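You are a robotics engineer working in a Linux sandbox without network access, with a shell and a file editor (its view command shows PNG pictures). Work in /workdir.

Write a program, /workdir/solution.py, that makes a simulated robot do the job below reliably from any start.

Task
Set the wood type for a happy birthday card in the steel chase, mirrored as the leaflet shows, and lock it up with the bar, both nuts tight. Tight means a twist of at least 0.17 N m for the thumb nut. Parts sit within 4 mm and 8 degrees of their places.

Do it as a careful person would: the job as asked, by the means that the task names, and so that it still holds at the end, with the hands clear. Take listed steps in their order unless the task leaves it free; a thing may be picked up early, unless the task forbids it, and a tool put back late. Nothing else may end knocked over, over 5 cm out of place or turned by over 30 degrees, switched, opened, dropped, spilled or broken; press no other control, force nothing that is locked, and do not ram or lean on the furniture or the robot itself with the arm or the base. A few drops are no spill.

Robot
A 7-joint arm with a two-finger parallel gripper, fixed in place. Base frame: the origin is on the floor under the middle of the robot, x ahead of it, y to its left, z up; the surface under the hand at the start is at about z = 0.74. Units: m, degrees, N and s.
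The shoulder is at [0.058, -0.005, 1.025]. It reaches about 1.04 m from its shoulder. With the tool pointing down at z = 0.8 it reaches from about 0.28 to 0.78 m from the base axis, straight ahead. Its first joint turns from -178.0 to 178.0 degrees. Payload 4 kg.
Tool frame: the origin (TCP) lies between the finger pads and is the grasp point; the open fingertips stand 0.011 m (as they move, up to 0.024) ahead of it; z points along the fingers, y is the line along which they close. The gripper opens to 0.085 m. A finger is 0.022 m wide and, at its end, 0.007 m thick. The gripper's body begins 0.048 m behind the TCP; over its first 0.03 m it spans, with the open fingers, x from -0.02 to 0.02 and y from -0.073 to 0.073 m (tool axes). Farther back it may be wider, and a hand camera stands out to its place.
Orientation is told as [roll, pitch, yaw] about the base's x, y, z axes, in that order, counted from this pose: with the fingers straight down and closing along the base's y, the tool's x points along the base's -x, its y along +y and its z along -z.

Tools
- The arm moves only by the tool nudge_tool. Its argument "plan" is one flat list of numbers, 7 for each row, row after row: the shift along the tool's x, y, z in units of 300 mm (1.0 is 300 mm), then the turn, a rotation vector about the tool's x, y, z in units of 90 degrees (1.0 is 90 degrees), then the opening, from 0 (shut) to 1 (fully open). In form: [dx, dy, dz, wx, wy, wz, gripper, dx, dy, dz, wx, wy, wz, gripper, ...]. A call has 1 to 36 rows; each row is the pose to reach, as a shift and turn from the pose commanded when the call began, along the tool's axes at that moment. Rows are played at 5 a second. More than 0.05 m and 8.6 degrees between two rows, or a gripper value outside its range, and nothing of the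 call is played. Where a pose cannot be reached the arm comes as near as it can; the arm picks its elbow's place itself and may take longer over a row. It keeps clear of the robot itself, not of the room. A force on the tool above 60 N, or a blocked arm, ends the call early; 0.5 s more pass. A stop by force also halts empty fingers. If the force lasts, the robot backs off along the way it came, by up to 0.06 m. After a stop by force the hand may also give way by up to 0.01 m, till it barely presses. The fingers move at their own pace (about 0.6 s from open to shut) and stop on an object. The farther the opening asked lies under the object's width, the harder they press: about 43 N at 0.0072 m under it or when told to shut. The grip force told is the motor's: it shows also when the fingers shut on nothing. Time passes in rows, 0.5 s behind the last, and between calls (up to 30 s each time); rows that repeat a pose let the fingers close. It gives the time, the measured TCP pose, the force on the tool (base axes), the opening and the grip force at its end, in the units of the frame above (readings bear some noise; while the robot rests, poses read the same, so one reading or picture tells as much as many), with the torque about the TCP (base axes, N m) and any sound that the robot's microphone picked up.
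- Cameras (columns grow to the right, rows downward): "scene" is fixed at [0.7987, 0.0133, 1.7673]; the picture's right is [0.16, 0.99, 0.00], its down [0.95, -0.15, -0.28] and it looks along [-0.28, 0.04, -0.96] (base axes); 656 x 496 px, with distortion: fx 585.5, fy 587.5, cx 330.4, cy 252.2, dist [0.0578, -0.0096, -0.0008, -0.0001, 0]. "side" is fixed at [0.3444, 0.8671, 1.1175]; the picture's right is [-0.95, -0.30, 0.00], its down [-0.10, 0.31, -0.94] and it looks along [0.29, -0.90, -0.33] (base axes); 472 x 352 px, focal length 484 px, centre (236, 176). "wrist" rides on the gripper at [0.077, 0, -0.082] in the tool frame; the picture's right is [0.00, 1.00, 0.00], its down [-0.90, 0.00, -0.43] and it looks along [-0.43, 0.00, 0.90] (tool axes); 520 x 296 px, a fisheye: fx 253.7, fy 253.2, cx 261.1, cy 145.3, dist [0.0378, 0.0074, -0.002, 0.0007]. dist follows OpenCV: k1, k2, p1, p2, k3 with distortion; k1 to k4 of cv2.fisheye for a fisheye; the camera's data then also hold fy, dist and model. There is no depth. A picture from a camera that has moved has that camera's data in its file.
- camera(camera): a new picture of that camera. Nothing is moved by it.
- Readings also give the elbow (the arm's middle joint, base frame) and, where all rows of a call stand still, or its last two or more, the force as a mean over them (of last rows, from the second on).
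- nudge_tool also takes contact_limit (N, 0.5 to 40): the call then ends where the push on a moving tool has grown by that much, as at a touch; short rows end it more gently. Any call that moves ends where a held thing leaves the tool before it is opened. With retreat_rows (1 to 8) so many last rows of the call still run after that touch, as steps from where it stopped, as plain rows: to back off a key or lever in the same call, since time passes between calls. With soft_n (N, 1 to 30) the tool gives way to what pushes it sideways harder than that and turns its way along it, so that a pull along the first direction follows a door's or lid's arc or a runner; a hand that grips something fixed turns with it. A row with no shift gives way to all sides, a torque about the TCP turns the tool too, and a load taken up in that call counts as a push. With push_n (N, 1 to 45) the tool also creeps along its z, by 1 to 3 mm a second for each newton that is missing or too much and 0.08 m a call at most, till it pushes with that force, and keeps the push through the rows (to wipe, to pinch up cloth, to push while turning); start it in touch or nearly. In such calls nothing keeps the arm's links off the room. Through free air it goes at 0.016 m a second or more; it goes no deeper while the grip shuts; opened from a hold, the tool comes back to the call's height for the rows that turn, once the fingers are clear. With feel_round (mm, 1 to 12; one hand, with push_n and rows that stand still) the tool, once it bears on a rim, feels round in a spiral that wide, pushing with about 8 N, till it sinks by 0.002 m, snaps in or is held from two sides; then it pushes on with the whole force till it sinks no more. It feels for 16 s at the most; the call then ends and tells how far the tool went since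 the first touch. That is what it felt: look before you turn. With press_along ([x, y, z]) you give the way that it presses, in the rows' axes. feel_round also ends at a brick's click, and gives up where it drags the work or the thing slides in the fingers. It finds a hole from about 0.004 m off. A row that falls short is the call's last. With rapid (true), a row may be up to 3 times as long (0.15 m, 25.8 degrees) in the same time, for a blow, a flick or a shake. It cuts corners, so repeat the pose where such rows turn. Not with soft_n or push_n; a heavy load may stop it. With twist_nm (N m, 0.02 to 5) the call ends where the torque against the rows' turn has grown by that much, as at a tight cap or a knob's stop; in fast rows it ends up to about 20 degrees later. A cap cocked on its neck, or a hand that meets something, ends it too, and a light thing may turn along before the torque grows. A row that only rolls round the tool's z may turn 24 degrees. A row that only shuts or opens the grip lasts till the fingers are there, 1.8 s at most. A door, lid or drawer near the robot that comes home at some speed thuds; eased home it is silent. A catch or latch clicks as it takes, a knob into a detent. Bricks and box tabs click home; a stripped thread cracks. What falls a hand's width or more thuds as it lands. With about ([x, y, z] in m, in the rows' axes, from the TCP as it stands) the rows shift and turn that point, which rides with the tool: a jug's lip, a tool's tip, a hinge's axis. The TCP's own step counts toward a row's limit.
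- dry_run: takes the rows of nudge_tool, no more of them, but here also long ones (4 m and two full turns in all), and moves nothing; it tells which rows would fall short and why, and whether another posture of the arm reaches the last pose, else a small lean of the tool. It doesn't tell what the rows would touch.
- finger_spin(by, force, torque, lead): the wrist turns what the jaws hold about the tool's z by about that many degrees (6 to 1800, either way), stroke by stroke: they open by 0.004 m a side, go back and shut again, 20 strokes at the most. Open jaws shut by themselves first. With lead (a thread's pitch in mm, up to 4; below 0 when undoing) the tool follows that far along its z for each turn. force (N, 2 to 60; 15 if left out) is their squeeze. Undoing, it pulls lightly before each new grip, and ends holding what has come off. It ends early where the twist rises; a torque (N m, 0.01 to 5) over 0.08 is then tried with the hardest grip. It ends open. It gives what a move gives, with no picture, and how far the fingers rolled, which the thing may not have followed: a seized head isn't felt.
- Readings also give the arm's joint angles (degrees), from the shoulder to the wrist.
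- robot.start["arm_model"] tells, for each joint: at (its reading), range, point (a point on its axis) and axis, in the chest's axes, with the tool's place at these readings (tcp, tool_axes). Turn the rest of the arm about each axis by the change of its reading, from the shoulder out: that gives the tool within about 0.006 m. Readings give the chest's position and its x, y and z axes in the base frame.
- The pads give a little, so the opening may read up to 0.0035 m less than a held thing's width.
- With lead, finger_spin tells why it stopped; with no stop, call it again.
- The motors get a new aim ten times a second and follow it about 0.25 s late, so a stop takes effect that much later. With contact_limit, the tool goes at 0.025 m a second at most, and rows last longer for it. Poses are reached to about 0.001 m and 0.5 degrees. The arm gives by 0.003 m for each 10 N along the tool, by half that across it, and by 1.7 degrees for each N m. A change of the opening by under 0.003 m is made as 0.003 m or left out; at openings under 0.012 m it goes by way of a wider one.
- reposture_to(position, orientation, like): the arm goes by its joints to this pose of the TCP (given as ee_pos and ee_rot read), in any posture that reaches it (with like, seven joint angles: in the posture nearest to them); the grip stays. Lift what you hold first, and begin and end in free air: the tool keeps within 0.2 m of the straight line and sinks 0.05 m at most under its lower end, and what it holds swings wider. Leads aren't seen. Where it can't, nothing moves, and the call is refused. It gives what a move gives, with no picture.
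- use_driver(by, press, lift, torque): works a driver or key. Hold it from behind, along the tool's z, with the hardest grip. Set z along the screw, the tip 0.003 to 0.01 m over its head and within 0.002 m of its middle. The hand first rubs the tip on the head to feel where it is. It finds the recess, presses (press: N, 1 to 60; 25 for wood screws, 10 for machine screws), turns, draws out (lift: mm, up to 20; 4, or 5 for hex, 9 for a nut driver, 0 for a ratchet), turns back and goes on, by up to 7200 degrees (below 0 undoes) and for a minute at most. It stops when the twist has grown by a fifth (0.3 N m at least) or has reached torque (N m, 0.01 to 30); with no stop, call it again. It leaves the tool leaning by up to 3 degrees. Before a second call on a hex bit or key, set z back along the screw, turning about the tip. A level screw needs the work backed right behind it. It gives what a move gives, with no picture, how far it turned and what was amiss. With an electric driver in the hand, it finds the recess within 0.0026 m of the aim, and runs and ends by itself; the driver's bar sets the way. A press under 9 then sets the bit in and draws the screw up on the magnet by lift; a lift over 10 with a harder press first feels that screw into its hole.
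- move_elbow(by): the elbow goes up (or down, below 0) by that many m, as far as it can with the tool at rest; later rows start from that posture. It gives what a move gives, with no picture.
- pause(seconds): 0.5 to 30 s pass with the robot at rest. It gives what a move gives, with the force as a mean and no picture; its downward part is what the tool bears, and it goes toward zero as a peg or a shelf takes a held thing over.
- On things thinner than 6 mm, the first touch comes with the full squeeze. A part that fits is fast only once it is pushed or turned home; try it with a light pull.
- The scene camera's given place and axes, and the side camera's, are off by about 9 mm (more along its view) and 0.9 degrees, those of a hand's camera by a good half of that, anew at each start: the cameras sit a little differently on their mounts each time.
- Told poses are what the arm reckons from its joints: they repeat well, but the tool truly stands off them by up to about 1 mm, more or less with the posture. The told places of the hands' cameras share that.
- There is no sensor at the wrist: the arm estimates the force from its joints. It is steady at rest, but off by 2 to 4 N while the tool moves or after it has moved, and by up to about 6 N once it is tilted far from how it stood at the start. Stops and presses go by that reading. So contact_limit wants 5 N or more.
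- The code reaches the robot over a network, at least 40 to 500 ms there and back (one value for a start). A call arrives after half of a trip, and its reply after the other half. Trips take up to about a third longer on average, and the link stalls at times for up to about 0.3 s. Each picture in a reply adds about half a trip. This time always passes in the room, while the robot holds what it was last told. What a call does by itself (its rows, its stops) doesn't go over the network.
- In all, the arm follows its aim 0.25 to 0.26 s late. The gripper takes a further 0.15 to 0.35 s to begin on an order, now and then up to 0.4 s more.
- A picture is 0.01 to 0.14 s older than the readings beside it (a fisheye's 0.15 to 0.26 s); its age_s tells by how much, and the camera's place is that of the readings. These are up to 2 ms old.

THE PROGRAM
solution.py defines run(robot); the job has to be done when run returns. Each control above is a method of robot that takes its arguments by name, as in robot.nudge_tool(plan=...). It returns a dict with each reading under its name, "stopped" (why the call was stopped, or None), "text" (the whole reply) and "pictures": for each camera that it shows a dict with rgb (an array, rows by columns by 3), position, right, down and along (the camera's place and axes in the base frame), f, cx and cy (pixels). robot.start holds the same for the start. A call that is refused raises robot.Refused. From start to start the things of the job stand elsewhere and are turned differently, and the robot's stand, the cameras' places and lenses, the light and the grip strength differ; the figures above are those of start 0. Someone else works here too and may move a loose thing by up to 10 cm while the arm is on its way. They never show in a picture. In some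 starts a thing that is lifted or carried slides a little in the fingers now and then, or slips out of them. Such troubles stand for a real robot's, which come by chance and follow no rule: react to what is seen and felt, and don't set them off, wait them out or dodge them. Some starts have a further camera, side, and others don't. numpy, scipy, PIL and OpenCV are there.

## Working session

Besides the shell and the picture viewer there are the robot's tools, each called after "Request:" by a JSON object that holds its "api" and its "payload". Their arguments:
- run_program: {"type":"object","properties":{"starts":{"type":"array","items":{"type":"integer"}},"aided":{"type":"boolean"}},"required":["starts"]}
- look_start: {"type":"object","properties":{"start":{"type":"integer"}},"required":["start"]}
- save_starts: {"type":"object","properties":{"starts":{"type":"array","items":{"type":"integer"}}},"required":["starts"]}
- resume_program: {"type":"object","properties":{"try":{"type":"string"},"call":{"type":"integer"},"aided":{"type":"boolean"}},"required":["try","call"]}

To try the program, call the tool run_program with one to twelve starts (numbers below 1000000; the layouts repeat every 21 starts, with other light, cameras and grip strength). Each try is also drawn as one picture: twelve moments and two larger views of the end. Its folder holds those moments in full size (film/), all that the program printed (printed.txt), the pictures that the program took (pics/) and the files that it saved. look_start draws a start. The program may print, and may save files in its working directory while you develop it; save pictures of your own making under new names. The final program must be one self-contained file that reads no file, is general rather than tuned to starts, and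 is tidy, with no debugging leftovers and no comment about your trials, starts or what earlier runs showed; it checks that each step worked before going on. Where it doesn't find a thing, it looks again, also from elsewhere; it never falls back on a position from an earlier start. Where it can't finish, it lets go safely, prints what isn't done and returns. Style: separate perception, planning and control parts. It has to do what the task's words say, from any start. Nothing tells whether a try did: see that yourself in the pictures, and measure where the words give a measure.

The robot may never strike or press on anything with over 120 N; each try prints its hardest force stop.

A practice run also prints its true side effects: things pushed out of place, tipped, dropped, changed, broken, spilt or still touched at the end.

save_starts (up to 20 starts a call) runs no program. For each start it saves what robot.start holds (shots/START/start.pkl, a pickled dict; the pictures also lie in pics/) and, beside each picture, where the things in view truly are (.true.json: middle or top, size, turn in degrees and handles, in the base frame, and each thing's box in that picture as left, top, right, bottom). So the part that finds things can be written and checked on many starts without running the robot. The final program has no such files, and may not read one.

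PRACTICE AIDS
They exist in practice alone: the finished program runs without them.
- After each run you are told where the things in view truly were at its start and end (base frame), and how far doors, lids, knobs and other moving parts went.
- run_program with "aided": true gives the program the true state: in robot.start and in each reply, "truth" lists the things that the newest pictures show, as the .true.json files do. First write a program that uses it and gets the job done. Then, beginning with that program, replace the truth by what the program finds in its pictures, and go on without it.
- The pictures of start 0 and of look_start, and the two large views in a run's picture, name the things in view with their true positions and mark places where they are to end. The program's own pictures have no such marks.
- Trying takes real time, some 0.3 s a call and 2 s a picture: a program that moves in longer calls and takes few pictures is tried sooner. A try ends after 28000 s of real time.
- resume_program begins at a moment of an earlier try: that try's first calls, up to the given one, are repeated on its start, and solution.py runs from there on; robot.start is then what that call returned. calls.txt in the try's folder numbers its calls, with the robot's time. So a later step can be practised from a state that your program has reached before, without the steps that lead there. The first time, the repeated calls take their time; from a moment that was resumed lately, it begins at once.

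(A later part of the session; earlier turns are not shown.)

```bash
cd /workdir && cat src/40_plan.py src/45_grasp.py
```

```text
# =============================================================================
# Planning: reach, clearance and routes
# =============================================================================

SHOULDER = np.array([0.06, 0.0, 1.0247])
UPPER_ARM, FOREARM = 0.421, 0.314
WRIST = np.array([0, 0, -0.3095])
CARRY_HEIGHT = 0.048
CLUTTER_HEIGHT = 0.105


def bearing(p):
    return np.arctan2(p[1] - SHOULDER[1], p[0] - SHOULDER[0])


def outward(p):
    return np.array([np.cos(bearing(p)), np.sin(bearing(p)), 0])


def wrist_angles(hand):
    """About what the last three joints read at this pose, with the elbow up."""
    line = hand.apply(WRIST) - SHOULDER
    span, across = np.linalg.norm(line), unit(np.cross(UP, line))
    dip = np.arccos(np.clip((span ** 2 + FOREARM ** 2 - UPPER_ARM ** 2) / (2 * span * FOREARM), -1, 1))
    forearm, (x, y, z) = turn(dip * across) @ line / span, hand.R.T
    hinge = np.cross(forearm, z)
    return (np.arctan2(np.cross(hinge, across) @ forearm, hinge @ across),
            np.arctan2(np.linalg.norm(hinge), forearm @ z), np.arctan2(hinge @ x, -hinge @ y))


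def reachable(hand):
    return (0.33 < np.linalg.norm(hand.apply(WRIST) - SHOULDER) < 0.72
            and np.all(abs(np.array(wrist_angles(hand)) / DEG - [0, 63, 0]) < [105, 47, 155]))


@functools.lru_cache(100)
def hand_skin(opening):
    """Points on the hand, for an opening in whole mm, and the room that each of them wants."""
    points, margins = [], []
    wants = [(3, 1.0), (4, 1.5), (7, 3), (9, 4)] * 2 + [(12, 6)] * 2 + [(12, 8), (22, 10)]
    for (low, high), (spacing, margin) in zip(finger_boxes(opening * MM) + PALM_BOXES + WRIST_BOXES, wants):
        axes = [np.linspace(a, b, int((b - a) / spacing) + 2) for a, b in zip(low, high)]
        grid = np.stack(np.meshgrid(*axes), -1).reshape(-1, 3)
        skin = grid[np.any((grid == low) | (grid == high), 1)]
        points.append(skin)
        margins.append(np.full(len(skin), margin))
    return np.vstack(points) * MM, np.concatenate(margins) * MM


def room(points, margins, things, table):
    """By how much the points keep more than their margins from the table and the things (0.02 at most)."""
    margins = np.broadcast_to(margins, len(points))
    least = min(0.02, (points[:, 2] - margins).min() - table)
    for thing in things:
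        close = np.linalg.norm(points - thing.middle, axis=1) < thing.shape.radius + 0.03
        if close.any():
            spare = 0.012 if thing.shape is LEAFLET else 0
            least = min(least, (thing.distance(points[close]) - margins[close]).min() - spare)
    return least


def clearance(hand, opening, things, table):
    points, margins = hand_skin(round(opening / MM))
    return room(hand.apply(points), margins, things, table)


def is_over_work(hand, bench):
    """Whether the hand keeps to the work, or else high enough for whatever stands about it."""
    points = hand.apply(hand_skin(round(MAX_OPENING / MM))[0])
    low = points[points[:, 2] < bench.table + CLUTTER_HEIGHT]
    return not len(low) or not bench.all(CHASE) or bench.beyond_work(low).max() < 0.06


def interpolate(start, joint, goals, pace):
    """Poses along straight legs, such that the wrist never turns through the end of its range."""
    p, (yaw, lean) = start.p, yaw_and_lean(start)
    yaw = joint + wrap(wrist_turn(p, yaw) - joint) + bearing(p) - np.pi
    path = []
    for goal in goals:
        to_yaw, to_lean = yaw_and_lean(goal)
        nearest = yaw + wrap(to_yaw - yaw)
        if abs(nearest - yaw) < 30 * DEG and abs(nearest + np.pi - bearing(goal.p)) < 200 * DEG:
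            to_yaw = nearest
        else:
            to_yaw = wrist_turn(goal.p, to_yaw) + bearing(goal.p) - np.pi
        swing = abs(to_yaw - yaw) + np.linalg.norm(to_lean - lean)
        count = int(max(np.linalg.norm(goal.p - p) / pace, swing / (8 * DEG))) + 1
        for t in np.arange(1, count + 1) / count:
            path.append(hand_pose(p + t * (goal.p - p), yaw + t * (to_yaw - yaw), lean + t * (to_lean - lean)))
        p, yaw, lean = goal.p, to_yaw, to_lean
    return path


def raised(hand, opening, load, height):
    """The hand lifted, if need be, so that neither it nor its load hangs below that height."""
    points = hand_skin(round(opening / MM))[0]
    if load:
        points = np.vstack([points, load.pose.apply(load.shape.corners)])
    return hand.shifted(max(0, height - hand.apply(points)[:, 2].min()) * UP)


def route(start, joint, goal, opening, load, bench):
    """Poses that lead up, across and down to the goal, clear of everything; None if there are none."""
    def is_clear(hand):
        return (clearance(hand, opening, bench.things, bench.table) > 0.004 and is_over_work(hand, bench) and
                (not load or room((hand @ load.pose).apply(load.shape.points), 0.006, bench.things, bench.table) > 0))

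    for extra in (0, 0.02, 0.06, 0.15, 0.27):
        first, last = (raised(pose, opening, load, bench.table + CARRY_HEIGHT + extra) for pose in (start, goal))
        hub = np.r_[bench.chase.pose.p[:2], max(first.p[2], last.p[2])] if bench.all(CHASE) else first.p
        for via in ([], [Pose(hub, first.R), Pose(hub, last.R)]):
            if all(map(is_clear, interpolate(first, joint, [*via, last], 0.04)[:-1])):
                legs = [first, *via, last, goal]
                return [pose for pose, before in zip(legs, [start, *legs]) if abs(before.step_to(pose)).max() > 1e-4]
    return None


# =============================================================================
# Planning: where to look from
# =============================================================================

def facing(target, distance, yaw, lean):
    """The hand pose that has the target at that distance, in the part of the picture above the fingers."""
    hand = hand_pose((0, 0, 0), yaw, lean)
    eye = hand @ CAMERA_IN_HAND
    return hand.shifted(target - distance * eye.R @ unit(np.array([0, -0.15, 1])) - eye.p)


def can_look(hand, bench):
    return (reachable(hand) and is_over_work(hand, bench)
            and clearance(hand, MAX_OPENING, bench.things, bench.table) > 0.015)


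def overview_poses(swing=0):
    """High places that see the whole table between them, all swung round the robot by so many degrees."""
    poses = []
    for radius, angle, lean in [(0.48, 0, 8), (0.48, -42, 8), (0.66, -34, 22), (0.66, -11, 22), (0.66, 11, 22),
                                (0.66, 34, 22), (0.48, 42, 8)]:
        out = turn((angle + swing) * DEG * UP)[:, 0]
        hand = hand_pose((0, 0, 0), (angle + swing) * DEG + np.pi, np.cross(out, UP) * lean * DEG)
        poses.append(hand.shifted(np.r_[SHOULDER[:2], 1.18] + radius * out - hand.apply(CAMERA_IN_HAND.p)))
    return poses


def poses_around(target, bench):
    """Places all round a target, turned and leaned in many ways, from which the camera's seat shows."""
    poses = []
    for swing, roll, pitch in [(135, 0, 0), (90, 0, 25), (45, 0, -12), (0, 25, 10), (0, -25, 10), (-45, 0, -12),
                               (-90, 0, 25), (-135, 0, 0)]:
        yaw = bearing(target) + np.pi + swing * DEG
        lean = turn(yaw * UP) @ [roll * DEG, pitch * DEG, 0]
        options = (facing(target, distance, yaw, lean + more * DEG * np.cross(outward(target), UP))
                   for more in (0, 10, 20) for distance in (0.21, 0.26, 0.32))
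        poses += itertools.islice((hand for hand in options if can_look(hand, bench)), 1)
    return poses


def poses_over(target, offsets, distance, bench, yaw=None):
    """Like poses that look at the target, shifted by the offsets (away from the robot, and to its left)."""
    neutral = bearing(target) + np.pi
    yaws = ([] if yaw is None else [yaw]) + [neutral + swing * DEG for swing in (0, 45, -45, 90, -90, 140, -140)]
    for farther, lean, yaw in itertools.product((0, 0.05, 0.12), (8, 0, 20, 32, 45), yaws):
        hand = facing(target, distance + farther, yaw, lean * DEG * np.cross(outward(target), UP))
        poses = [hand.shifted(turn(yaw * UP) @ [-ahead, -left, 0]) for ahead, left in offsets]
        if all(can_look(pose, bench) for pose in poses):
            return poses
    return []


def poses_beside(thing, bench):
    """Places that see a thing aslant from its four sides, as far as they can be reached, and one from above."""
    poses = poses_over(thing.middle, [(0, 0)], 0.16, bench)
    for k in range(4):
        side = turn((thing.heading + k * 90 * DEG) * UP)[:, 0]
        yaws = sorted((thing.heading + (k + 1) * 90 * DEG + half for half in (0, np.pi)),
                      key=lambda yaw: abs(wrist_turn(thing.middle, yaw)))
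        options = (facing(thing.middle, height, yaw, lean * DEG * np.cross(outward(thing.middle), UP)).shifted(aside * side)
                   for height, aside in [(0.16, 0.14), (0.2, 0.14), (0.17, 0.09), (0.24, 0.14)] for lean in (0, 15, 30) for yaw in yaws)
        poses += itertools.islice((hand for hand in options if can_look(hand, bench)), 1)
    return poses


# =============================================================================
# Planning: the forme, and how each part gets to its place in it
# =============================================================================

ROWS = (("*YPPAH*", 1), ("YADHTRIB", -1))
SPARE_TYPE = ("E", "L")
PLATE_TOP, SPACER_Y, STUD_Y, WALL_X, ROW_GAP = 6.0, 7.0, -48.0, 83.0, 8.0


@dataclass(eq=False)
class Slot:
    """A place in the chase. Type is set from one wall on; `row` tells on which side of the spacer."""
    name: str
    shape: Shape
    pose: Pose
    let_go: float = 0.0
    row: int = 0
    first: bool = False


def forme():
    """All places in the order of the leaflet's steps, in the chase's frame."""
    def at(x, y, z=0.0):
        return Pose(np.array([x, y, PLATE_TOP + z]) * MM)

    slots = [Slot("the spacer", SPACER, at(0, SPACER_Y))]
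    for letters, row in ROWS:
        edge = -WALL_X
        for i, letter in enumerate(letters):
            block = BLOCKS[letter]
            place = at(edge + block.width / 2, SPACER_Y + row * (9 + block.LENGTH / 2))
            slots.append(Slot(f"{letter} in the {'top' if row > 0 else 'bottom'} row", block, place, 4 * MM, row, i == 0))
            edge += block.width
    slots.append(Slot("the bar", BAR, at(0, STUD_Y)))
    return slots + [Slot(f"the {side} nut", NUT, at(x, STUD_Y, 7), 6 * MM) for side, x in (("left", -119), ("right", 119))]


def alike(shape):
    """The turns about its own z after which a part does just as well."""
    count = 12 if shape is NUT else 2 if getattr(shape, "reversible", True) else 1
    return [Pose.flat((0, 0, 0), k * 2 * np.pi / count) for k in range(count)]


def is_in_place(thing, slot, chase):
    """Whether a part sits in that place. A nut may still stand high on its stud, and type a little aside:
    the next block and the bar push it home, and a full forme leaves it no room to be off."""
    seen = slot.pose.inv() @ chase.pose.inv() @ thing.pose
    x, y, z = seen.p / MM
    twist = min(abs(wrap(seen.yaw - other.yaw)) for other in alike(slot.shape)) / DEG
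    if thing.shape is not slot.shape or thing.side != 0:
        return False
    if slot.shape is NUT:
        return np.hypot(x, y) < 2.8 and -2.5 < z < 9 and seen.tilt < 8 * DEG
    if slot.row:
        return -3 < x < ROW_GAP - 1 and abs(y) < 4.5 and abs(z) < 2.2 and twist < 10 and seen.tilt < 6 * DEG
    return np.hypot(x, y) < 2.8 and abs(z) < 2.2 and max(twist, seen.tilt / DEG) < 2


@dataclass(eq=False)
class Grasp:
    """Where the hand is in the part's frame, and the part's width between the pads."""
    hand: Pose
    width: float
    cost: float = 0.0

    @property
    def open(self):
        return self.width + 7 * MM


def handle_of(shape):
    """The box by which a part is held, and how many mm the fingertips may reach down it, best first."""
    if shape is NUT:
        return box(12, 12, (0, 10)) * MM, (5.2, 4.2)
    if shape is BAR:
        return shape.boxes[1], (11, 9)
    return shape.boxes[0], (10, 8) if shape is SPACER else (7.5, 6, 10, 3.8)


def grasps_of(part, slides=(0, 2, -2, 4, -4, 6.5, -6.5)):
    """For each way to turn the hand to a part, the grasps that differ in depth and in place along the pads."""
    (low, high), depths = handle_of(part.shape)
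    half, up = (high - low) / 2, np.eye(3)[np.argmax(abs(part.pose.R[2]))] * np.sign(max(part.pose.R[2], key=abs))
    if part.shape is NUT:
        closings = [(turn(k * 30 * DEG * UP)[:, 0], 2 * half[0]) for k in range(12)]
    else:
        closings = [(sign * axis, 2 * size) for axis, size in zip(np.eye(3), half) for sign in (1, -1)
                    if axis @ up == 0 and size < 0.03]
    for pitch in (0, 7, -7, 14, -14, 22, -22, 30, -30, 40, -40, 50, -50, 60, -60):
        for y, width in closings:
            z = -turn(pitch * DEG * y) @ up
            x = np.cross(y, z)
            to_face = (half / np.maximum(abs(z), 1e-6)).min()
            yield sorted((Grasp(Pose((low + high) / 2 + (depth * MM - to_face - fingertip(width)) * z + slide * MM * x,
                                     np.c_[x, y, z]), width, abs(slide) + 3 * rank)
                          for rank, depth in enumerate(depths) for slide in slides), key=lambda grasp: grasp.cost)


def hover(hand, opening, load, bench):
    """Where the hand waits and looks before it goes down to that pose."""
    return raised(hand.shifted(0.03 * UP), opening, load, bench.table + CARRY_HEIGHT)


def can_reach(pose, grasp):
    hand = pose @ grasp.hand
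    return reachable(hand) and reachable(hand.shifted(0.05 * UP))


def grasp_room(part, grasp, others, bench):
    """The room that the hand has about a part: open, shut, and on its way from above."""
    hand, everything = part.pose @ grasp.hand, [part, *others]
    trials = [(hand, grasp.open, everything), (hand, grasp.width, others), (hand.shifted(0.012 * UP), grasp.open, everything)]
    least = np.inf
    for pose, opening, things in trials:
        least = min(least, clearance(pose, opening, things, bench.table))
        if least < -3 * MM:
            break
    return least


def awkwardness(hand, bench):
    """Least where the wrist has turn to spare and the camera is over the chase."""
    return (abs(wrist_turn(hand.p, yaw_and_lean(hand)[0])) > 125 * DEG,
            np.linalg.norm((hand.apply(CAMERA_IN_HAND.p) - bench.chase.pose.p)[:2]))


def plan_move(part, goals, bench, accept=lambda goal: True):
    """A grasp that serves both where the part is and at one of the goals, as (grasp, goal); None if none does."""
    others = [thing for thing in bench.things if thing is not part]
    slides = (0,) if part.shape is NUT else (0, 2, -2, 4, -4, 6.5, -6.5) + (20, -20) * (part.shape is SPACER)
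    accept = functools.lru_cache(None)(accept)
    for wanted in (0.3 * MM, -0.5 * MM):
        for family in grasps_of(part, slides):
            if not can_reach(part.pose, family[0]):
                continue
            within = [goal for goal in goals if can_reach(goal, family[0])
                      and clearance(goal @ family[0].hand, family[0].open, [], bench.table) > -8 * MM]
            within.sort(key=lambda goal: awkwardness(goal @ family[0].hand, bench))
            for grasp in family if within else []:
                if grasp_room(part, grasp, others, bench) > wanted:
                    for goal in within:
                        if grasp_room(Thing(part.shape, goal), grasp, others, bench) > wanted and accept(goal):
                            return grasp, goal
    return None


def plan_setting(part, slot, bench):
    """The move that takes an upright part straight to its place."""
    place = (bench.chase.pose @ slot.pose).shifted(slot.let_go * UP)
    return plan_move(part, [place @ other for other in alike(part.shape)], bench) if part.side == 0 else None


def plan_staging(part, slot, bench, moves=3):
    """A move to a free spot, standing or lying so that the way to its slot takes at most that many moves more."""
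    def leads_on(goal, more):
        before, part.pose = part.pose, goal
        try:
            return bool(plan_setting(part, slot, bench) if more == 0 else plan_staging(part, slot, bench, more))
        finally:
            part.pose = before

    spots = free_spots(part, bench)
    for more in range(moves):
        sides = [0] if more == 0 else [part.side if part.side < 5 else 1] if part.side else []
        for side, spot in itertools.product(sides, spots):
            plan = plan_move(part, free_poses(part, side, spot, bench), bench, lambda goal: leads_on(goal, more))
            if plan:
                return plan
    return None


def free_poses(part, side, spot, bench):
    """The poses in which a part has room to rest on that side at that spot."""
    poses = [Pose.flat(spot, bearing(spot) + k * 45 * DEG) @ part.shape.rests[side] for k in range(8)]
    return [pose for pose in poses if has_room(Thing(part.shape, pose), part, bench)]


def plan_clearing(part, bench):
    """A move that takes a part out of the way."""
    return plan_move(part, [pose for spot in free_spots(part, bench) for pose in free_poses(part, part.side, spot, bench)], bench)


def plan_parking(part, grasp, bench):
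    """Where a part that is held can be put down: at a free spot, upright if it can be, or else where it came from."""
    goals = (pose for side in range(len(part.shape.rests)) for spot in free_spots(part, bench)
             for pose in free_poses(part, side, spot, bench))
    return next((goal for goal in goals if serves(grasp, Thing(part.shape, goal), bench, 0)), part.pose)


def serves(grasp, part, bench, wanted):
    """Whether the hand can bring a part to where it is given, holding it so."""
    return can_reach(part.pose, grasp) and grasp_room(part, grasp, bench.things, bench) > wanted


def in_the_way(slot, things, bench):
    """Those of the things that take up the room which a part needs on its way into the slot."""
    place = bench.chase.pose @ slot.pose
    path = [Thing(slot.shape, place @ Pose([x * MM, 0, z * MM])) for x, z in [(0, 0), (ROW_GAP * abs(slot.row), 12), (0, 25)]]
    return [thing for thing in things
            if min(step.distance(thing.pose.apply(thing.shape.points)).min() for step in path) < 0]


def neighbours(thing, things, bench):
    """Those of the things that may hem it in, nearest first. The spare type is left alone."""
    close = near(thing, things, 0.17 if bench.in_chase(thing) else 0.02)
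    return sorted((other for other in close if other.shape.name not in SPARE_TYPE
                   and bench.in_chase(other) == bench.in_chase(thing)),
                  key=lambda other: np.linalg.norm(other.middle - thing.middle))


def has_room(thing, instead_of, bench):
    points = thing.pose.apply(thing.shape.points)
    others = [other for other in bench.things if other is not instead_of]
    return room(points + 4 * MM * UP, 3 * MM, others, bench.table) > 0


def free_spots(part, bench, count=3):
    """Places on the mat or in the trays with most room about them, within easy reach."""
    places = np.vstack([bench.mat, *(tray.pose.apply(Patch((0, 0), 0.06, 0.015).at(5 * MM).reshape(-1, 3))
                                     for tray in bench.all(TRAY))])
    free = np.min([thing.distance(places) if thing.shape is not TRAY else
                   box_distance(thing.pose.local(places), TRAY.boxes[1:]) for thing in bench.things if thing is not part], 0)
    worth = np.minimum(free, part.shape.radius + 0.05) - 0.3 * abs(np.linalg.norm(places[:, :2], axis=1) - 0.55)
    worth -= 0.03 * np.linalg.norm(places - bench.chase.pose.p, axis=1)
    spots = []
    for i in np.argsort(-worth):
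        if len(spots) < count and free[i] > 0.025 and all(np.linalg.norm(places[i] - spot) > 0.08 for spot in spots):
            spots.append(places[i])
    return spots
```

```bash
cd /workdir && cat src/50_arm.py src/60_job.py
```

```text
# =============================================================================
# Control: the arm
# =============================================================================

class Trouble(Exception):
    """A step did not work out; the job goes on from a fresh look."""


class Lost(Trouble):
    """Things stand so unlike what was known that the whole table wants a fresh look."""


class Arm:
    """Moves the hand to poses in the base frame and takes pictures."""

    def __init__(self, robot):
        self.robot, self.camera = robot, Camera()
        self.asked = MAX_OPENING
        self.load = None
        self._read(robot.start)
        self.aim = self.pose

    def _read(self, reply):
        self.reply = reply
        self.pose = Pose(reply["ee_pos"], Rotation.from_euler("xyz", reply["ee_rot"], True).as_matrix() @ FINGERS_DOWN)
        self.opening, self.twist, self.joint = reply["opening"], reply["moment"][2], reply["joint angles"][6] * DEG

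    def _play(self, path, **guards):
        """One call of rows. They count from the pose last commanded, which is kept track of as `aim`."""
        rows = []
        for pose in path:
            step = self.aim.inv() @ pose
            rows += [*(step.p / 0.3), *(Rotation.from_matrix(step.R).as_rotvec() / (90 * DEG)), self.asked / MAX_OPENING]
        try:
            self._read(self.robot.nudge_tool(plan=[float(value) for value in rows], **guards))
        except self.robot.Refused as refusal:
            raise Trouble(str(refusal)) from refusal
        stopped = self.reply["stopped"] or ("out of reach" if "out of reach" in self.reply["text"] else None)
        miss = path[-1].step_to(self.pose)
        if stopped or "push_n" in guards or np.linalg.norm(miss[:3]) > 5 * MM:
            self.aim = self.pose
        else:
            self.aim = path[-1] if guards else path[-1].moved(0.25 * miss)
        return stopped

    def move(self, *goals, pace=0.04, rest=0, **guards):
        """Goes through the poses, `pace` m a row. Returns why it was stopped, or None."""
        path = interpolate(self.aim, self.joint, goals, pace)
        path += path[-1:] * rest
        while path:
            count = 1
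            while count < min(len(path), 36) and np.linalg.norm(self.aim.step_to(path[count])[3:]) < 170 * DEG:
                count += 1
            stopped, path = self._play(path[:count], **guards), path[count:]
            if stopped:
                return stopped
        return None

    def roll(self, angle, step, sink=0.0):
        """Turns the hand about its fingers, clockwise as it looks, `step` a row, and advances it by `sink` meanwhile."""
        calls = int(abs(angle) / (160 * DEG)) + 1
        rows = int(abs(angle) / calls / step) + 1
        for _ in range(calls):
            stopped = self._play([self.aim @ Pose.flat((0, 0, t * sink), t * angle)
                                  for t in np.arange(1, rows + 1) / (rows * calls)])
            if stopped:
                raise Trouble(stopped)

    def rise(self, height):
        """Straight up, until neither the hand nor its load hangs below that height."""
        return self.move(raised(self.aim, self.opening, self.load, height), pace=0.015, rest=2)

    def straighten(self, goal):
        """Goes up, and then by the joints to a high pose, with the elbow over the line from shoulder to hand."""
        self.move(hand_pose([*self.pose.p[:2], max(self.pose.p[2], goal.p[2] + 0.02)], *yaw_and_lean(self.pose)))
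        angles = Rotation.from_matrix(goal.R @ FINGERS_DOWN).as_euler("xyz", True)
        with contextlib.suppress(self.robot.Refused):
            self._read(self.robot.reposture_to(position=goal.p.tolist(), orientation=angles.tolist(),
                                               like=[float(bearing(goal.p) / DEG), 10, 0, 100, 0, 60, 0]))
            self.aim = self.pose

    def lift_elbow(self):
        """The elbow sinks to one side as the hand turns; this brings it back up, away from the leaflet."""
        line = unit(self.pose.apply(WRIST) - SHOULDER)
        bend = np.cross(line, np.cross(self.reply["elbow"] - SHOULDER, line))
        highest = np.linalg.norm(bend) * np.hypot(*line[:2])
        if bend[2] < 0.88 * highest:
            with contextlib.suppress(self.robot.Refused):
                self._read(self.robot.move_elbow(by=float(highest - bend[2])))

    def feel_way_down(self):
        """Slides the load round on what it bears on, with a light push, until it sinks in."""
        self._play([self.aim] * 3, push_n=6, feel_round=2)

    def grip(self, opening):
        self.asked = float(np.clip(opening, 0, MAX_OPENING))
        self._play([self.aim] * 3)

    def grips(self, width):
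        return -4.5 * MM < self.opening - width < 2.5 * MM

    def look(self):
        riders = [Thing(Shape("hand", fill=finger_boxes(self.opening) + PALM_BOXES), self.pose)]
        picture = self.robot.camera(camera="wrist")["pictures"]["wrist"]
        return View(picture, self.pose, self.camera, riders)


# =============================================================================
# Control: looking
# =============================================================================

WHOLE_TABLE = Patch((0.6, 0), (0.42, 0.75), 4 * MM)
TRIANGLE = [(-0.03, -0.06), (0.04, 0), (-0.03, 0.06)]
SQUARE = [(-0.06, -0.06), (0.05, -0.06), (0.05, 0.06), (-0.06, 0.06)]
LINE = [(0, -0.12), (0, 0), (0, 0.12)]
LOW, ON_BOARD, ON_TYPE = 3 * MM, 10 * MM, 29 * MM


class Scout:
    """Takes the camera round and keeps the bench up to date."""

    def __init__(self, arm, bench, slots):
        self.arm, self.bench = arm, bench
        self.stock = Counter([slot.shape for slot in slots] + [BLOCKS[name] for name in SPARE_TYPE])

    def travel(self, goal, rest=2):
        arm = self.arm
        legs = route(arm.aim, arm.joint, goal, max(arm.opening, arm.asked), arm.load, self.bench)
        if legs is None:
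            raise Trouble("there is no clear way")
        stopped = arm.move(*legs or [goal], rest=rest)
        if stopped:
            raise Trouble(stopped)
        if not arm.load:
            arm.lift_elbow()

    def look_from(self, poses):
        self.arm.asked = MAX_OPENING
        views = []
        for pose in poses:
            self.travel(pose)
            views.append(self.arm.look())
        return views

    def look_at(self, place, offsets=TRIANGLE, distance=0.22):
        place = np.r_[place[:2], self.bench.table + 0.015]
        return self.look_from(poses_over(place, offsets, distance, self.bench, yaw_and_lean(self.arm.aim)[0]))

    def missing(self):
        return self.stock - Counter(thing.shape for thing in self.bench.things)

    def get_bearings(self):
        """Finds everything afresh. Only what was set in the chase is looked for where it was."""
        arm, bench = self.arm, self.bench
        first_time = not bench.all(CHASE)
        found, far = self.find_chase()
        chase = (found if first_time else bench).chase
        bench.things = [chase, *found.all(LEAFLET), *filter(bench.in_chase, bench.things)]
        bench.move_chase(found.chase.pose)
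        bench.discover_mat(far)
        close = self.look_from(poses_around(chase.pose.p, bench))
        bench.move_chase(fit(chase, far + close, bench.things, (9, 9, 3, 0.3, 0.3, 5), WIDE,
                             camera=arm.camera if first_time else None).pose)
        bench.table = chase.pose.p[2]
        bench.review(close, chase.pose.p, CHASE.radius)
        for shape, count in [(TRAY, 2), (BOARD, 1)]:
            bench.discover(shape, far, WHOLE_TABLE, count, least=0.2)
        for thing in sorted(bench.all(TRAY, BOARD), key=lambda thing: thing.pose.p[1]):
            close += self.look_from(poses_over(thing.pose.p, LINE if thing.shape is BOARD else SQUARE, 0.25, bench))
            bench.confirm(thing, close)
        self.take_stock(close, *bench.extent())

    def find_chase(self):
        """Looks over the whole table, from other places if need be. Returns a bench with the chase, and the views."""
        for swing in (0, 10, -10):
            self.arm.straighten(overview_poses(swing)[0])
            views = self.look_from(overview_poses(swing))
            self.arm.camera.gain = balance(views)
            found = Bench(self.bench.table)
            found.things.append(find_leaflet(views, found.table))
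            if found.discover(CHASE, views, WHOLE_TABLE, least=0.2):
                return found, views
        raise Lost("the chase is not to be seen")

    def take_stock(self, views, centre, half):
        """Adds whichever missing parts the pictures show about a place, also where they have fallen on the type."""
        bench, patch = self.bench, Patch(centre[:2], half, 1.3 * MM)
        for floor in (LOW, ON_TYPE):
            for shape in (BAR, SPACER):
                if self.missing()[shape]:
                    wider = Patch(centre[:2], half + shape.radius, 3 * MM)
                    bench.discover(shape, views, wider, floor=max(floor, ON_BOARD))
            if self.missing()[NUT]:
                bench.discover(NUT, views, patch, self.missing()[NUT], floor)
            if floor == LOW or self.missing_type():
                self.take_stock_of_type(views, patch, floor)

    def take_stock_of_type(self, views, patch, floor):
        for doubtful in self.bench.discover_type(views, patch, floor):
            if doubtful.shape in self.missing_type():
                self.examine(doubtful, views)
        for shape in {shape.width: shape for shape in self.missing_type()}.values():
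            for suspect in self.bench.suspects(shape, views, patch, floor):
                self.examine(suspect, views)

    def examine(self, suspect, views):
        """Looks from all round at what may be a missing block."""
        if self.missing_type() and self.bench.is_free(suspect):
            around = self.look_from(poses_beside(suspect, self.bench))
            self.bench.identify(suspect, self.missing_type(), around or views_of(suspect, views))

    def missing_type(self):
        return [shape for shape in self.missing() if isinstance(shape, Block)]

    def look_again(self, place):
        """Brings what is known about one place up to date."""
        views = self.look_at(place)
        if views:
            if self.bench.over_chase(place) and not self.bench.follow_chase(views):
                raise Lost("the chase has moved")
            self.bench.review(views, place, 0.13)
            self.take_stock(views, place, 0.14)

    def search(self, shape, origin):
        """Looks at all the table near the work, from a place outward, until one more part of that shape is known."""
        (centre, half), known = self.bench.extent(), len(self.bench.all(shape))
        places = Patch(centre, half - 0.12, 0.18).at(self.bench.table).reshape(-1, 3)
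        places = places[self.bench.beyond_work(places) < 0.15]
        for place in [origin, *sorted(places, key=lambda place: np.linalg.norm(place - origin))]:
            self.look_again(place)
            if len(self.bench.all(shape)) > known:
                return
        raise Lost("it is not to be found")

    def inspect(self):
        """Looks at the whole forme, so that what is out of place there is known to be."""
        bench = self.bench
        views = self.look_at(bench.chase.pose.p, LINE)
        if not views or not bench.follow_chase(views):
            raise Lost("the chase has moved")
        known = len(bench.things)
        bench.review(views, bench.chase.pose.p, CHASE.radius)
        if len(bench.things) < known:
            self.look_again(bench.chase.pose.p)


# =============================================================================
# Control: handling one part
# =============================================================================

NUT_WIDTH, NUT_OPEN, STROKE = 0.024, 0.030, 260 * DEG
MOST_STROKES = 18
TIGHT, TIMES_FELT = 0.195, 3


class Setter:
    """Picks parts up, puts them down, sets them in the chase and tightens the nuts."""

    def __init__(self, arm, bench, scout):
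        self.arm, self.bench, self.scout = arm, bench, scout

    def pick(self, part, grasp):
        arm, bench = self.arm, self.bench
        arm.asked = grasp.open
        self.scout.travel(hover(part.pose @ grasp.hand, grasp.open, None, bench))
        view = arm.look()
        if not bench.confirm(part, [view]):
            bench.things.remove(part)
            raise Trouble("it is not where it was")
        if isinstance(part.shape, Block) and part.side == 0 and not bench.reread(part, view):
            raise Trouble("it is not what it seemed")
        hand = part.pose @ grasp.hand
        if arm.move(hand.shifted(0.015 * UP), hand, pace=0.005, contact_limit=8):
            raise Trouble("the hand met something")
        arm.grip(0)
        if not arm.grips(grasp.width):
            arm.grip(grasp.open)
            raise Trouble("the grip missed")
        held = arm.pose.inv() @ part.pose
        arm.load = Thing(part.shape, held.shifted([0, -held.apply(part.shape.middle)[1], 0]))
        bench.things.remove(part)
        if arm.move(arm.aim.shifted(0.02 * UP), pace=0.005, contact_limit=20):
            raise Trouble("it did not come up")

    def carry(self, grasp, goal):
        """Takes the load over a goal and sees how it sits in the hand by now. Returns the picture."""
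        arm = self.arm
        self.scout.travel(hover(goal @ arm.load.pose.inv(), arm.opening, arm.load, self.bench))
        view = arm.look()
        held = find_in_hand(arm.load, view) if arm.grips(grasp.width) else None
        if held is None:
            raise Trouble("it is no longer held as it was")
        arm.load, grasp.hand = held, held.pose.inv()
        if not serves(grasp, Thing(held.shape, goal), self.bench, -2.5 * MM):
            raise Trouble("it has slid too far in the fingers")
        view.riders.append(Thing(held.shape, arm.pose @ held.pose))
        return view

    def release(self, part, grasp, pose):
        """Lets go of the load, which comes to rest at that pose, and lifts the hand off it."""
        arm = self.arm
        arm.grip(max(grasp.open, arm.opening + 5 * MM))
        arm.load, part.pose = None, pose
        self.bench.things.append(part)
        arm.move(hover(arm.aim, grasp.open, None, self.bench), pace=0.015, rest=2)

    def put_down(self, part, grasp, goal):
        """Lowers the load, from over the goal, until it touches down."""
        arm = self.arm
        hand = goal @ arm.load.pose.inv()
        arm.move(hand.shifted(0.02 * UP), hand.shifted(-MM * UP), pace=0.003, contact_limit=6)
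        self.release(part, grasp, goal)

    def shift(self, part, grasp, goal):
        """Moves a part to another place outside the chase."""
        self.pick(part, grasp)
        self.carry(grasp, goal)
        self.put_down(part, grasp, goal)
        if not self.bench.confirm(part, [self.arm.look()]):
            self.bench.things.remove(part)
            raise Trouble("it did not stay as it was put down")

    def park(self, part, grasp):
        """Gets rid of a load that cannot be taken to its goal."""
        arm = self.arm
        arm.grip(0)
        if arm.opening > 5 * MM:
            goal = plan_parking(part, grasp, self.bench)
            self.scout.travel(hover(goal @ arm.load.pose.inv(), arm.opening, arm.load, self.bench))
            self.put_down(part, grasp, goal)
        arm.load = None

    def set_in(self, part, grasp, goal, slot):
        """Takes a part to its slot. Where it does not go down, it is lifted, looked at and tried again."""
        arm, bench = self.arm, self.bench
        way_round = Pose(R=turn(round((bench.chase.pose.inv() @ goal).yaw / DEG) * DEG * UP))
        self.pick(part, grasp)
        for dx, dy in [(0, 0), (0, 0), (1.2, 0), (0, -1.2), (-1.2, 0), (0, 1.2)]:
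            if not bench.follow_chase([self.carry(grasp, goal)]):
                raise Lost("the chase has moved")
            place = bench.chase.pose @ slot.pose

            def hand_at(x, y, z):
                return place @ Pose(np.array([x + dx, y + dy, z]) * MM) @ way_round @ arm.load.pose.inv()

            def too_high():
                if not arm.grips(grasp.width):
                    raise Trouble("it left the fingers")
                return (place.local((arm.pose @ arm.load.pose).p)[2] - slot.let_go) / MM

            (self.slide_into_row if slot.row else self.lower_onto_pins)(slot, hand_at)
            if slot.shape is NUT and too_high() > 1.8:
                arm.feel_way_down()
            beside_stud = slot.shape is NUT and too_high() < -1.1
            if too_high() < 1.8 and not beside_stud:
                break
        else:
            raise Trouble("it does not go down")
        self.release(part, grasp, place.shifted(slot.let_go * UP * (slot.shape is NUT)) @ way_round)
        view = arm.look()
        bench.follow_chase([view])
        if not bench.confirm(part, [view]):
            bench.things.remove(part)
        if part not in bench.things or not is_in_place(part, slot, bench.chase):
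            raise Trouble("it does not sit in its place")

    def slide_into_row(self, slot, hand_at):
        """Down beside its place, over to the spacer, down along it, and up against the row; then it eases off."""
        arm, depth = self.arm, slot.let_go / MM
        beside, along, against = (ROW_GAP, 1.5 * slot.row), 2.0 if slot.first else 1.0, -0.4 * slot.row
        if (arm.move(hand_at(*beside, 27), pace=0.01)
                or arm.move(hand_at(*beside, 12.8), pace=0.004, contact_limit=8)
                or arm.move(hand_at(along, against, 12.8), hand_at(along, against, depth), pace=0.002, contact_limit=10)):
            return
        arm.move(hand_at(-0.6, against, depth), hand_at(-0.6, against, depth), hand_at(0.6, 0.3 * slot.row, depth),
                 pace=0.002, contact_limit=14)

    def lower_onto_pins(self, slot, hand_at):
        """Straight down. The bar first comes in from the front, and so pushes the type up to the spacer."""
        arm = self.arm
        way = [(-6.5, 28), (-6.5, 18.4), (0.7, 18.4), (0, 18.4)] if slot.shape is BAR else [(0, 13)]
        if not arm.move(*(hand_at(0, y, z) for y, z in way), pace=0.004, rest=1, contact_limit=10):
            arm.move(hand_at(0, 0, -0.5), pace=0.002, contact_limit=6 if slot.shape is NUT else 8)

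    def tighten(self, nut, slot):
        """Turns a nut down its stud, stroke by stroke, until the arm feels the twist that is asked for."""
        arm, bench = self.arm, self.bench

        def ready():
            seat = (bench.chase.pose @ slot.pose).p
            tips = max(nut.pose.p[2] + 2 * MM, seat[2] + 5 * MM)
            return hand_pose([*seat[:2], tips + fingertip(NUT_WIDTH)], bearing(seat) + np.pi + STROKE / 2)

        arm.asked = NUT_OPEN
        self.scout.travel(hover(ready(), NUT_OPEN, None, bench))
        felt = 0
        for stroke in range(MOST_STROKES):
            view = arm.look()
            bench.follow_chase([view])
            seat = bench.chase.pose @ slot.pose
            if not bench.gauge(nut, seat, view):
                raise Trouble("it is not seen on its stud")
            if arm.move(ready(), pace=0.005, contact_limit=8):
                raise Trouble("the hand met something")
            if seat.local(nut.pose.p)[2] > (1.2 if stroke < 10 else 2.5) * MM:
                self.take_nut()
                arm.roll(STROKE, 14 * DEG, MM)
                turned = STROKE
            else:
                felt, turned = self.feel_for_twist(felt)
            arm.grip(NUT_OPEN)
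            if felt >= TIMES_FELT:
                arm.rise(bench.table + CARRY_HEIGHT)
                return
            arm.roll(-turned, 20 * DEG)
        raise Trouble("it does not get tight")

    def take_nut(self):
        self.arm.grip(0)
        if not self.arm.grips(NUT_WIDTH):
            self.arm.grip(NUT_OPEN)
            raise Trouble("the grip missed")

    def feel_for_twist(self, felt, steps=32):
        """One slow stroke, which counts on how often the nut has stood the twist; tells that and how far it went.

        The arm's reading drifts as it moves, so a twist is measured by how much it drops when the fingers open.
        """
        arm = self.arm
        idle = arm.twist
        self.take_nut()
        for step in range(1, steps + 1):
            arm.roll(STROKE / steps, 10 * DEG, 0.7 * MM / steps)
            held = arm.twist
            if held - idle > 0.15:
                arm.grip(NUT_OPEN)
                idle = arm.twist
                felt += held - idle > TIGHT
                if felt >= TIMES_FELT:
                    break
                self.take_nut()
        return felt, STROKE * step / steps


# =============================================================================
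# Control: the job
# =============================================================================

MOST_STEPS, MOST_SETBACKS = 150, 7


class Job:
    """Fills the slots in their order, and looks again whenever a step has not worked."""

    def __init__(self, robot):
        self.arm, self.bench, self.slots = Arm(robot), Bench(), forme()
        self.scout = Scout(self.arm, self.bench, self.slots)
        self.setter = Setter(self.arm, self.bench, self.scout)
        self.tight, self.in_hand = set(), None

    def occupant(self, slot):
        return next((t for t in self.bench.all(slot.shape) if is_in_place(t, slot, self.bench.chase)), None)

    def to_do(self):
        if not self.bench.all(CHASE):
            return self.slots
        return [slot for slot in self.slots if not self.occupant(slot) or slot.shape is NUT and slot not in self.tight]

    def fill(self, slot):
        """Brings a slot one move nearer to being done."""
        bench, setter = self.bench, self.setter
        earlier = self.slots[:self.slots.index(slot)]
        done = [self.occupant(other) for other in earlier]
        bench.fast = done if slot.shape is NUT else done[:1]
        if self.occupant(slot):
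            setter.tighten(self.occupant(slot), slot)
            return self.tight.add(slot)
        for other, thing in zip(earlier, done):
            if slot.row and other.row == slot.row:
                thing.pose = bench.chase.pose @ other.pose  # where this block is about to push it
        loose = [thing for thing in bench.things if thing.shape not in FIXTURES and thing not in done]
        blocking, seated = in_the_way(slot, loose, bench), [self.occupant(other) for other in self.slots]
        parts = [thing for thing in loose if thing.shape is slot.shape and (thing in blocking or thing not in seated)]
        parts = [thing for thing in parts if thing in blocking][:1] or parts
        for thing in blocking:
            if thing not in parts:
                return self.make_room([thing, *neighbours(thing, loose, bench)])
        if not parts:
            return self.scout.search(slot.shape, self.arm.pose.p)
        for part in parts:
            plan = plan_setting(part, slot, bench)
            if plan:
                return self.handle(setter.set_in, part, plan, slot)
        for part in parts:
            plan = plan_staging(part, slot, bench)
            if plan:
                return self.handle(setter.shift, part, plan)
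        return self.make_room(neighbours(parts[0], loose, bench))

    def make_room(self, things):
        """Takes the first of these things that can be gripped out of the way."""
        for thing in things:
            plan = plan_clearing(thing, self.bench)
            if plan:
                return self.handle(self.setter.shift, thing, plan)
        raise Trouble("the hand has no room")

    def handle(self, action, part, plan, *more):
        self.in_hand = part, plan[0]
        action(part, *plan, *more)

    def empty_hand(self):
        if self.arm.load:
            self.setter.park(*self.in_hand)
        self.arm.rise(self.bench.table + CARRY_HEIGHT)

    def recover(self, afresh):
        place = self.arm.pose.p
        self.empty_hand()
        if afresh or not self.bench.all(CHASE):
            self.scout.get_bearings()
        else:
            self.scout.look_again(place)

    def work(self):
        """Returns why the job was given up, or None once it is done."""
        setbacks, inspected, due = Counter(), False, self.scout.get_bearings
        for _ in range(MOST_STEPS):
            slot = next(iter(self.to_do()), None)
            try:
                if due:
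                    due()
                    due = None
                elif self.slots[-1] in self.tight:
                    self.bench.fast = []
                    self.scout.inspect()
                    return "it does not look right" if self.to_do() else None
                elif slot.shape in (BAR, NUT) and not self.occupant(slot) and not inspected:
                    self.scout.inspect()
                    inspected = True
                else:
                    inspected = False
                    self.fill(slot)
            except Exception as trouble:  # whatever went wrong, the hand is emptied and the work looked at again
                setbacks[slot] += 1
                if setbacks[slot] > MOST_SETBACKS:
                    return str(trouble)
                afresh = type(trouble) is not Trouble or due == self.scout.get_bearings or setbacks[slot] % 3 == 0
                due = functools.partial(self.recover, afresh)
        return "it takes too many moves"

    def stand_back(self):
        """Leaves the hand empty, open and well above the work."""
        try:
            self.empty_hand()
        except Trouble:
            self.arm.move(self.arm.aim.shifted(-0.3 * UP), pace=0.004, contact_limit=6)
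            self.arm.grip(self.arm.opening + 0.01)
            self.arm.load = None
        self.arm.rise(self.bench.table + 0.12)
        self.arm.grip(MAX_OPENING)


def run(robot):
    job = Job(robot)
    reason = job.work()
    job.stand_back()
    if reason:
        print(f"Stopped ({reason}). Not done: {', '.join(slot.name for slot in job.to_do())}.")
    else:
        print("The type is set and locked up, and both nuts are tight.")
```

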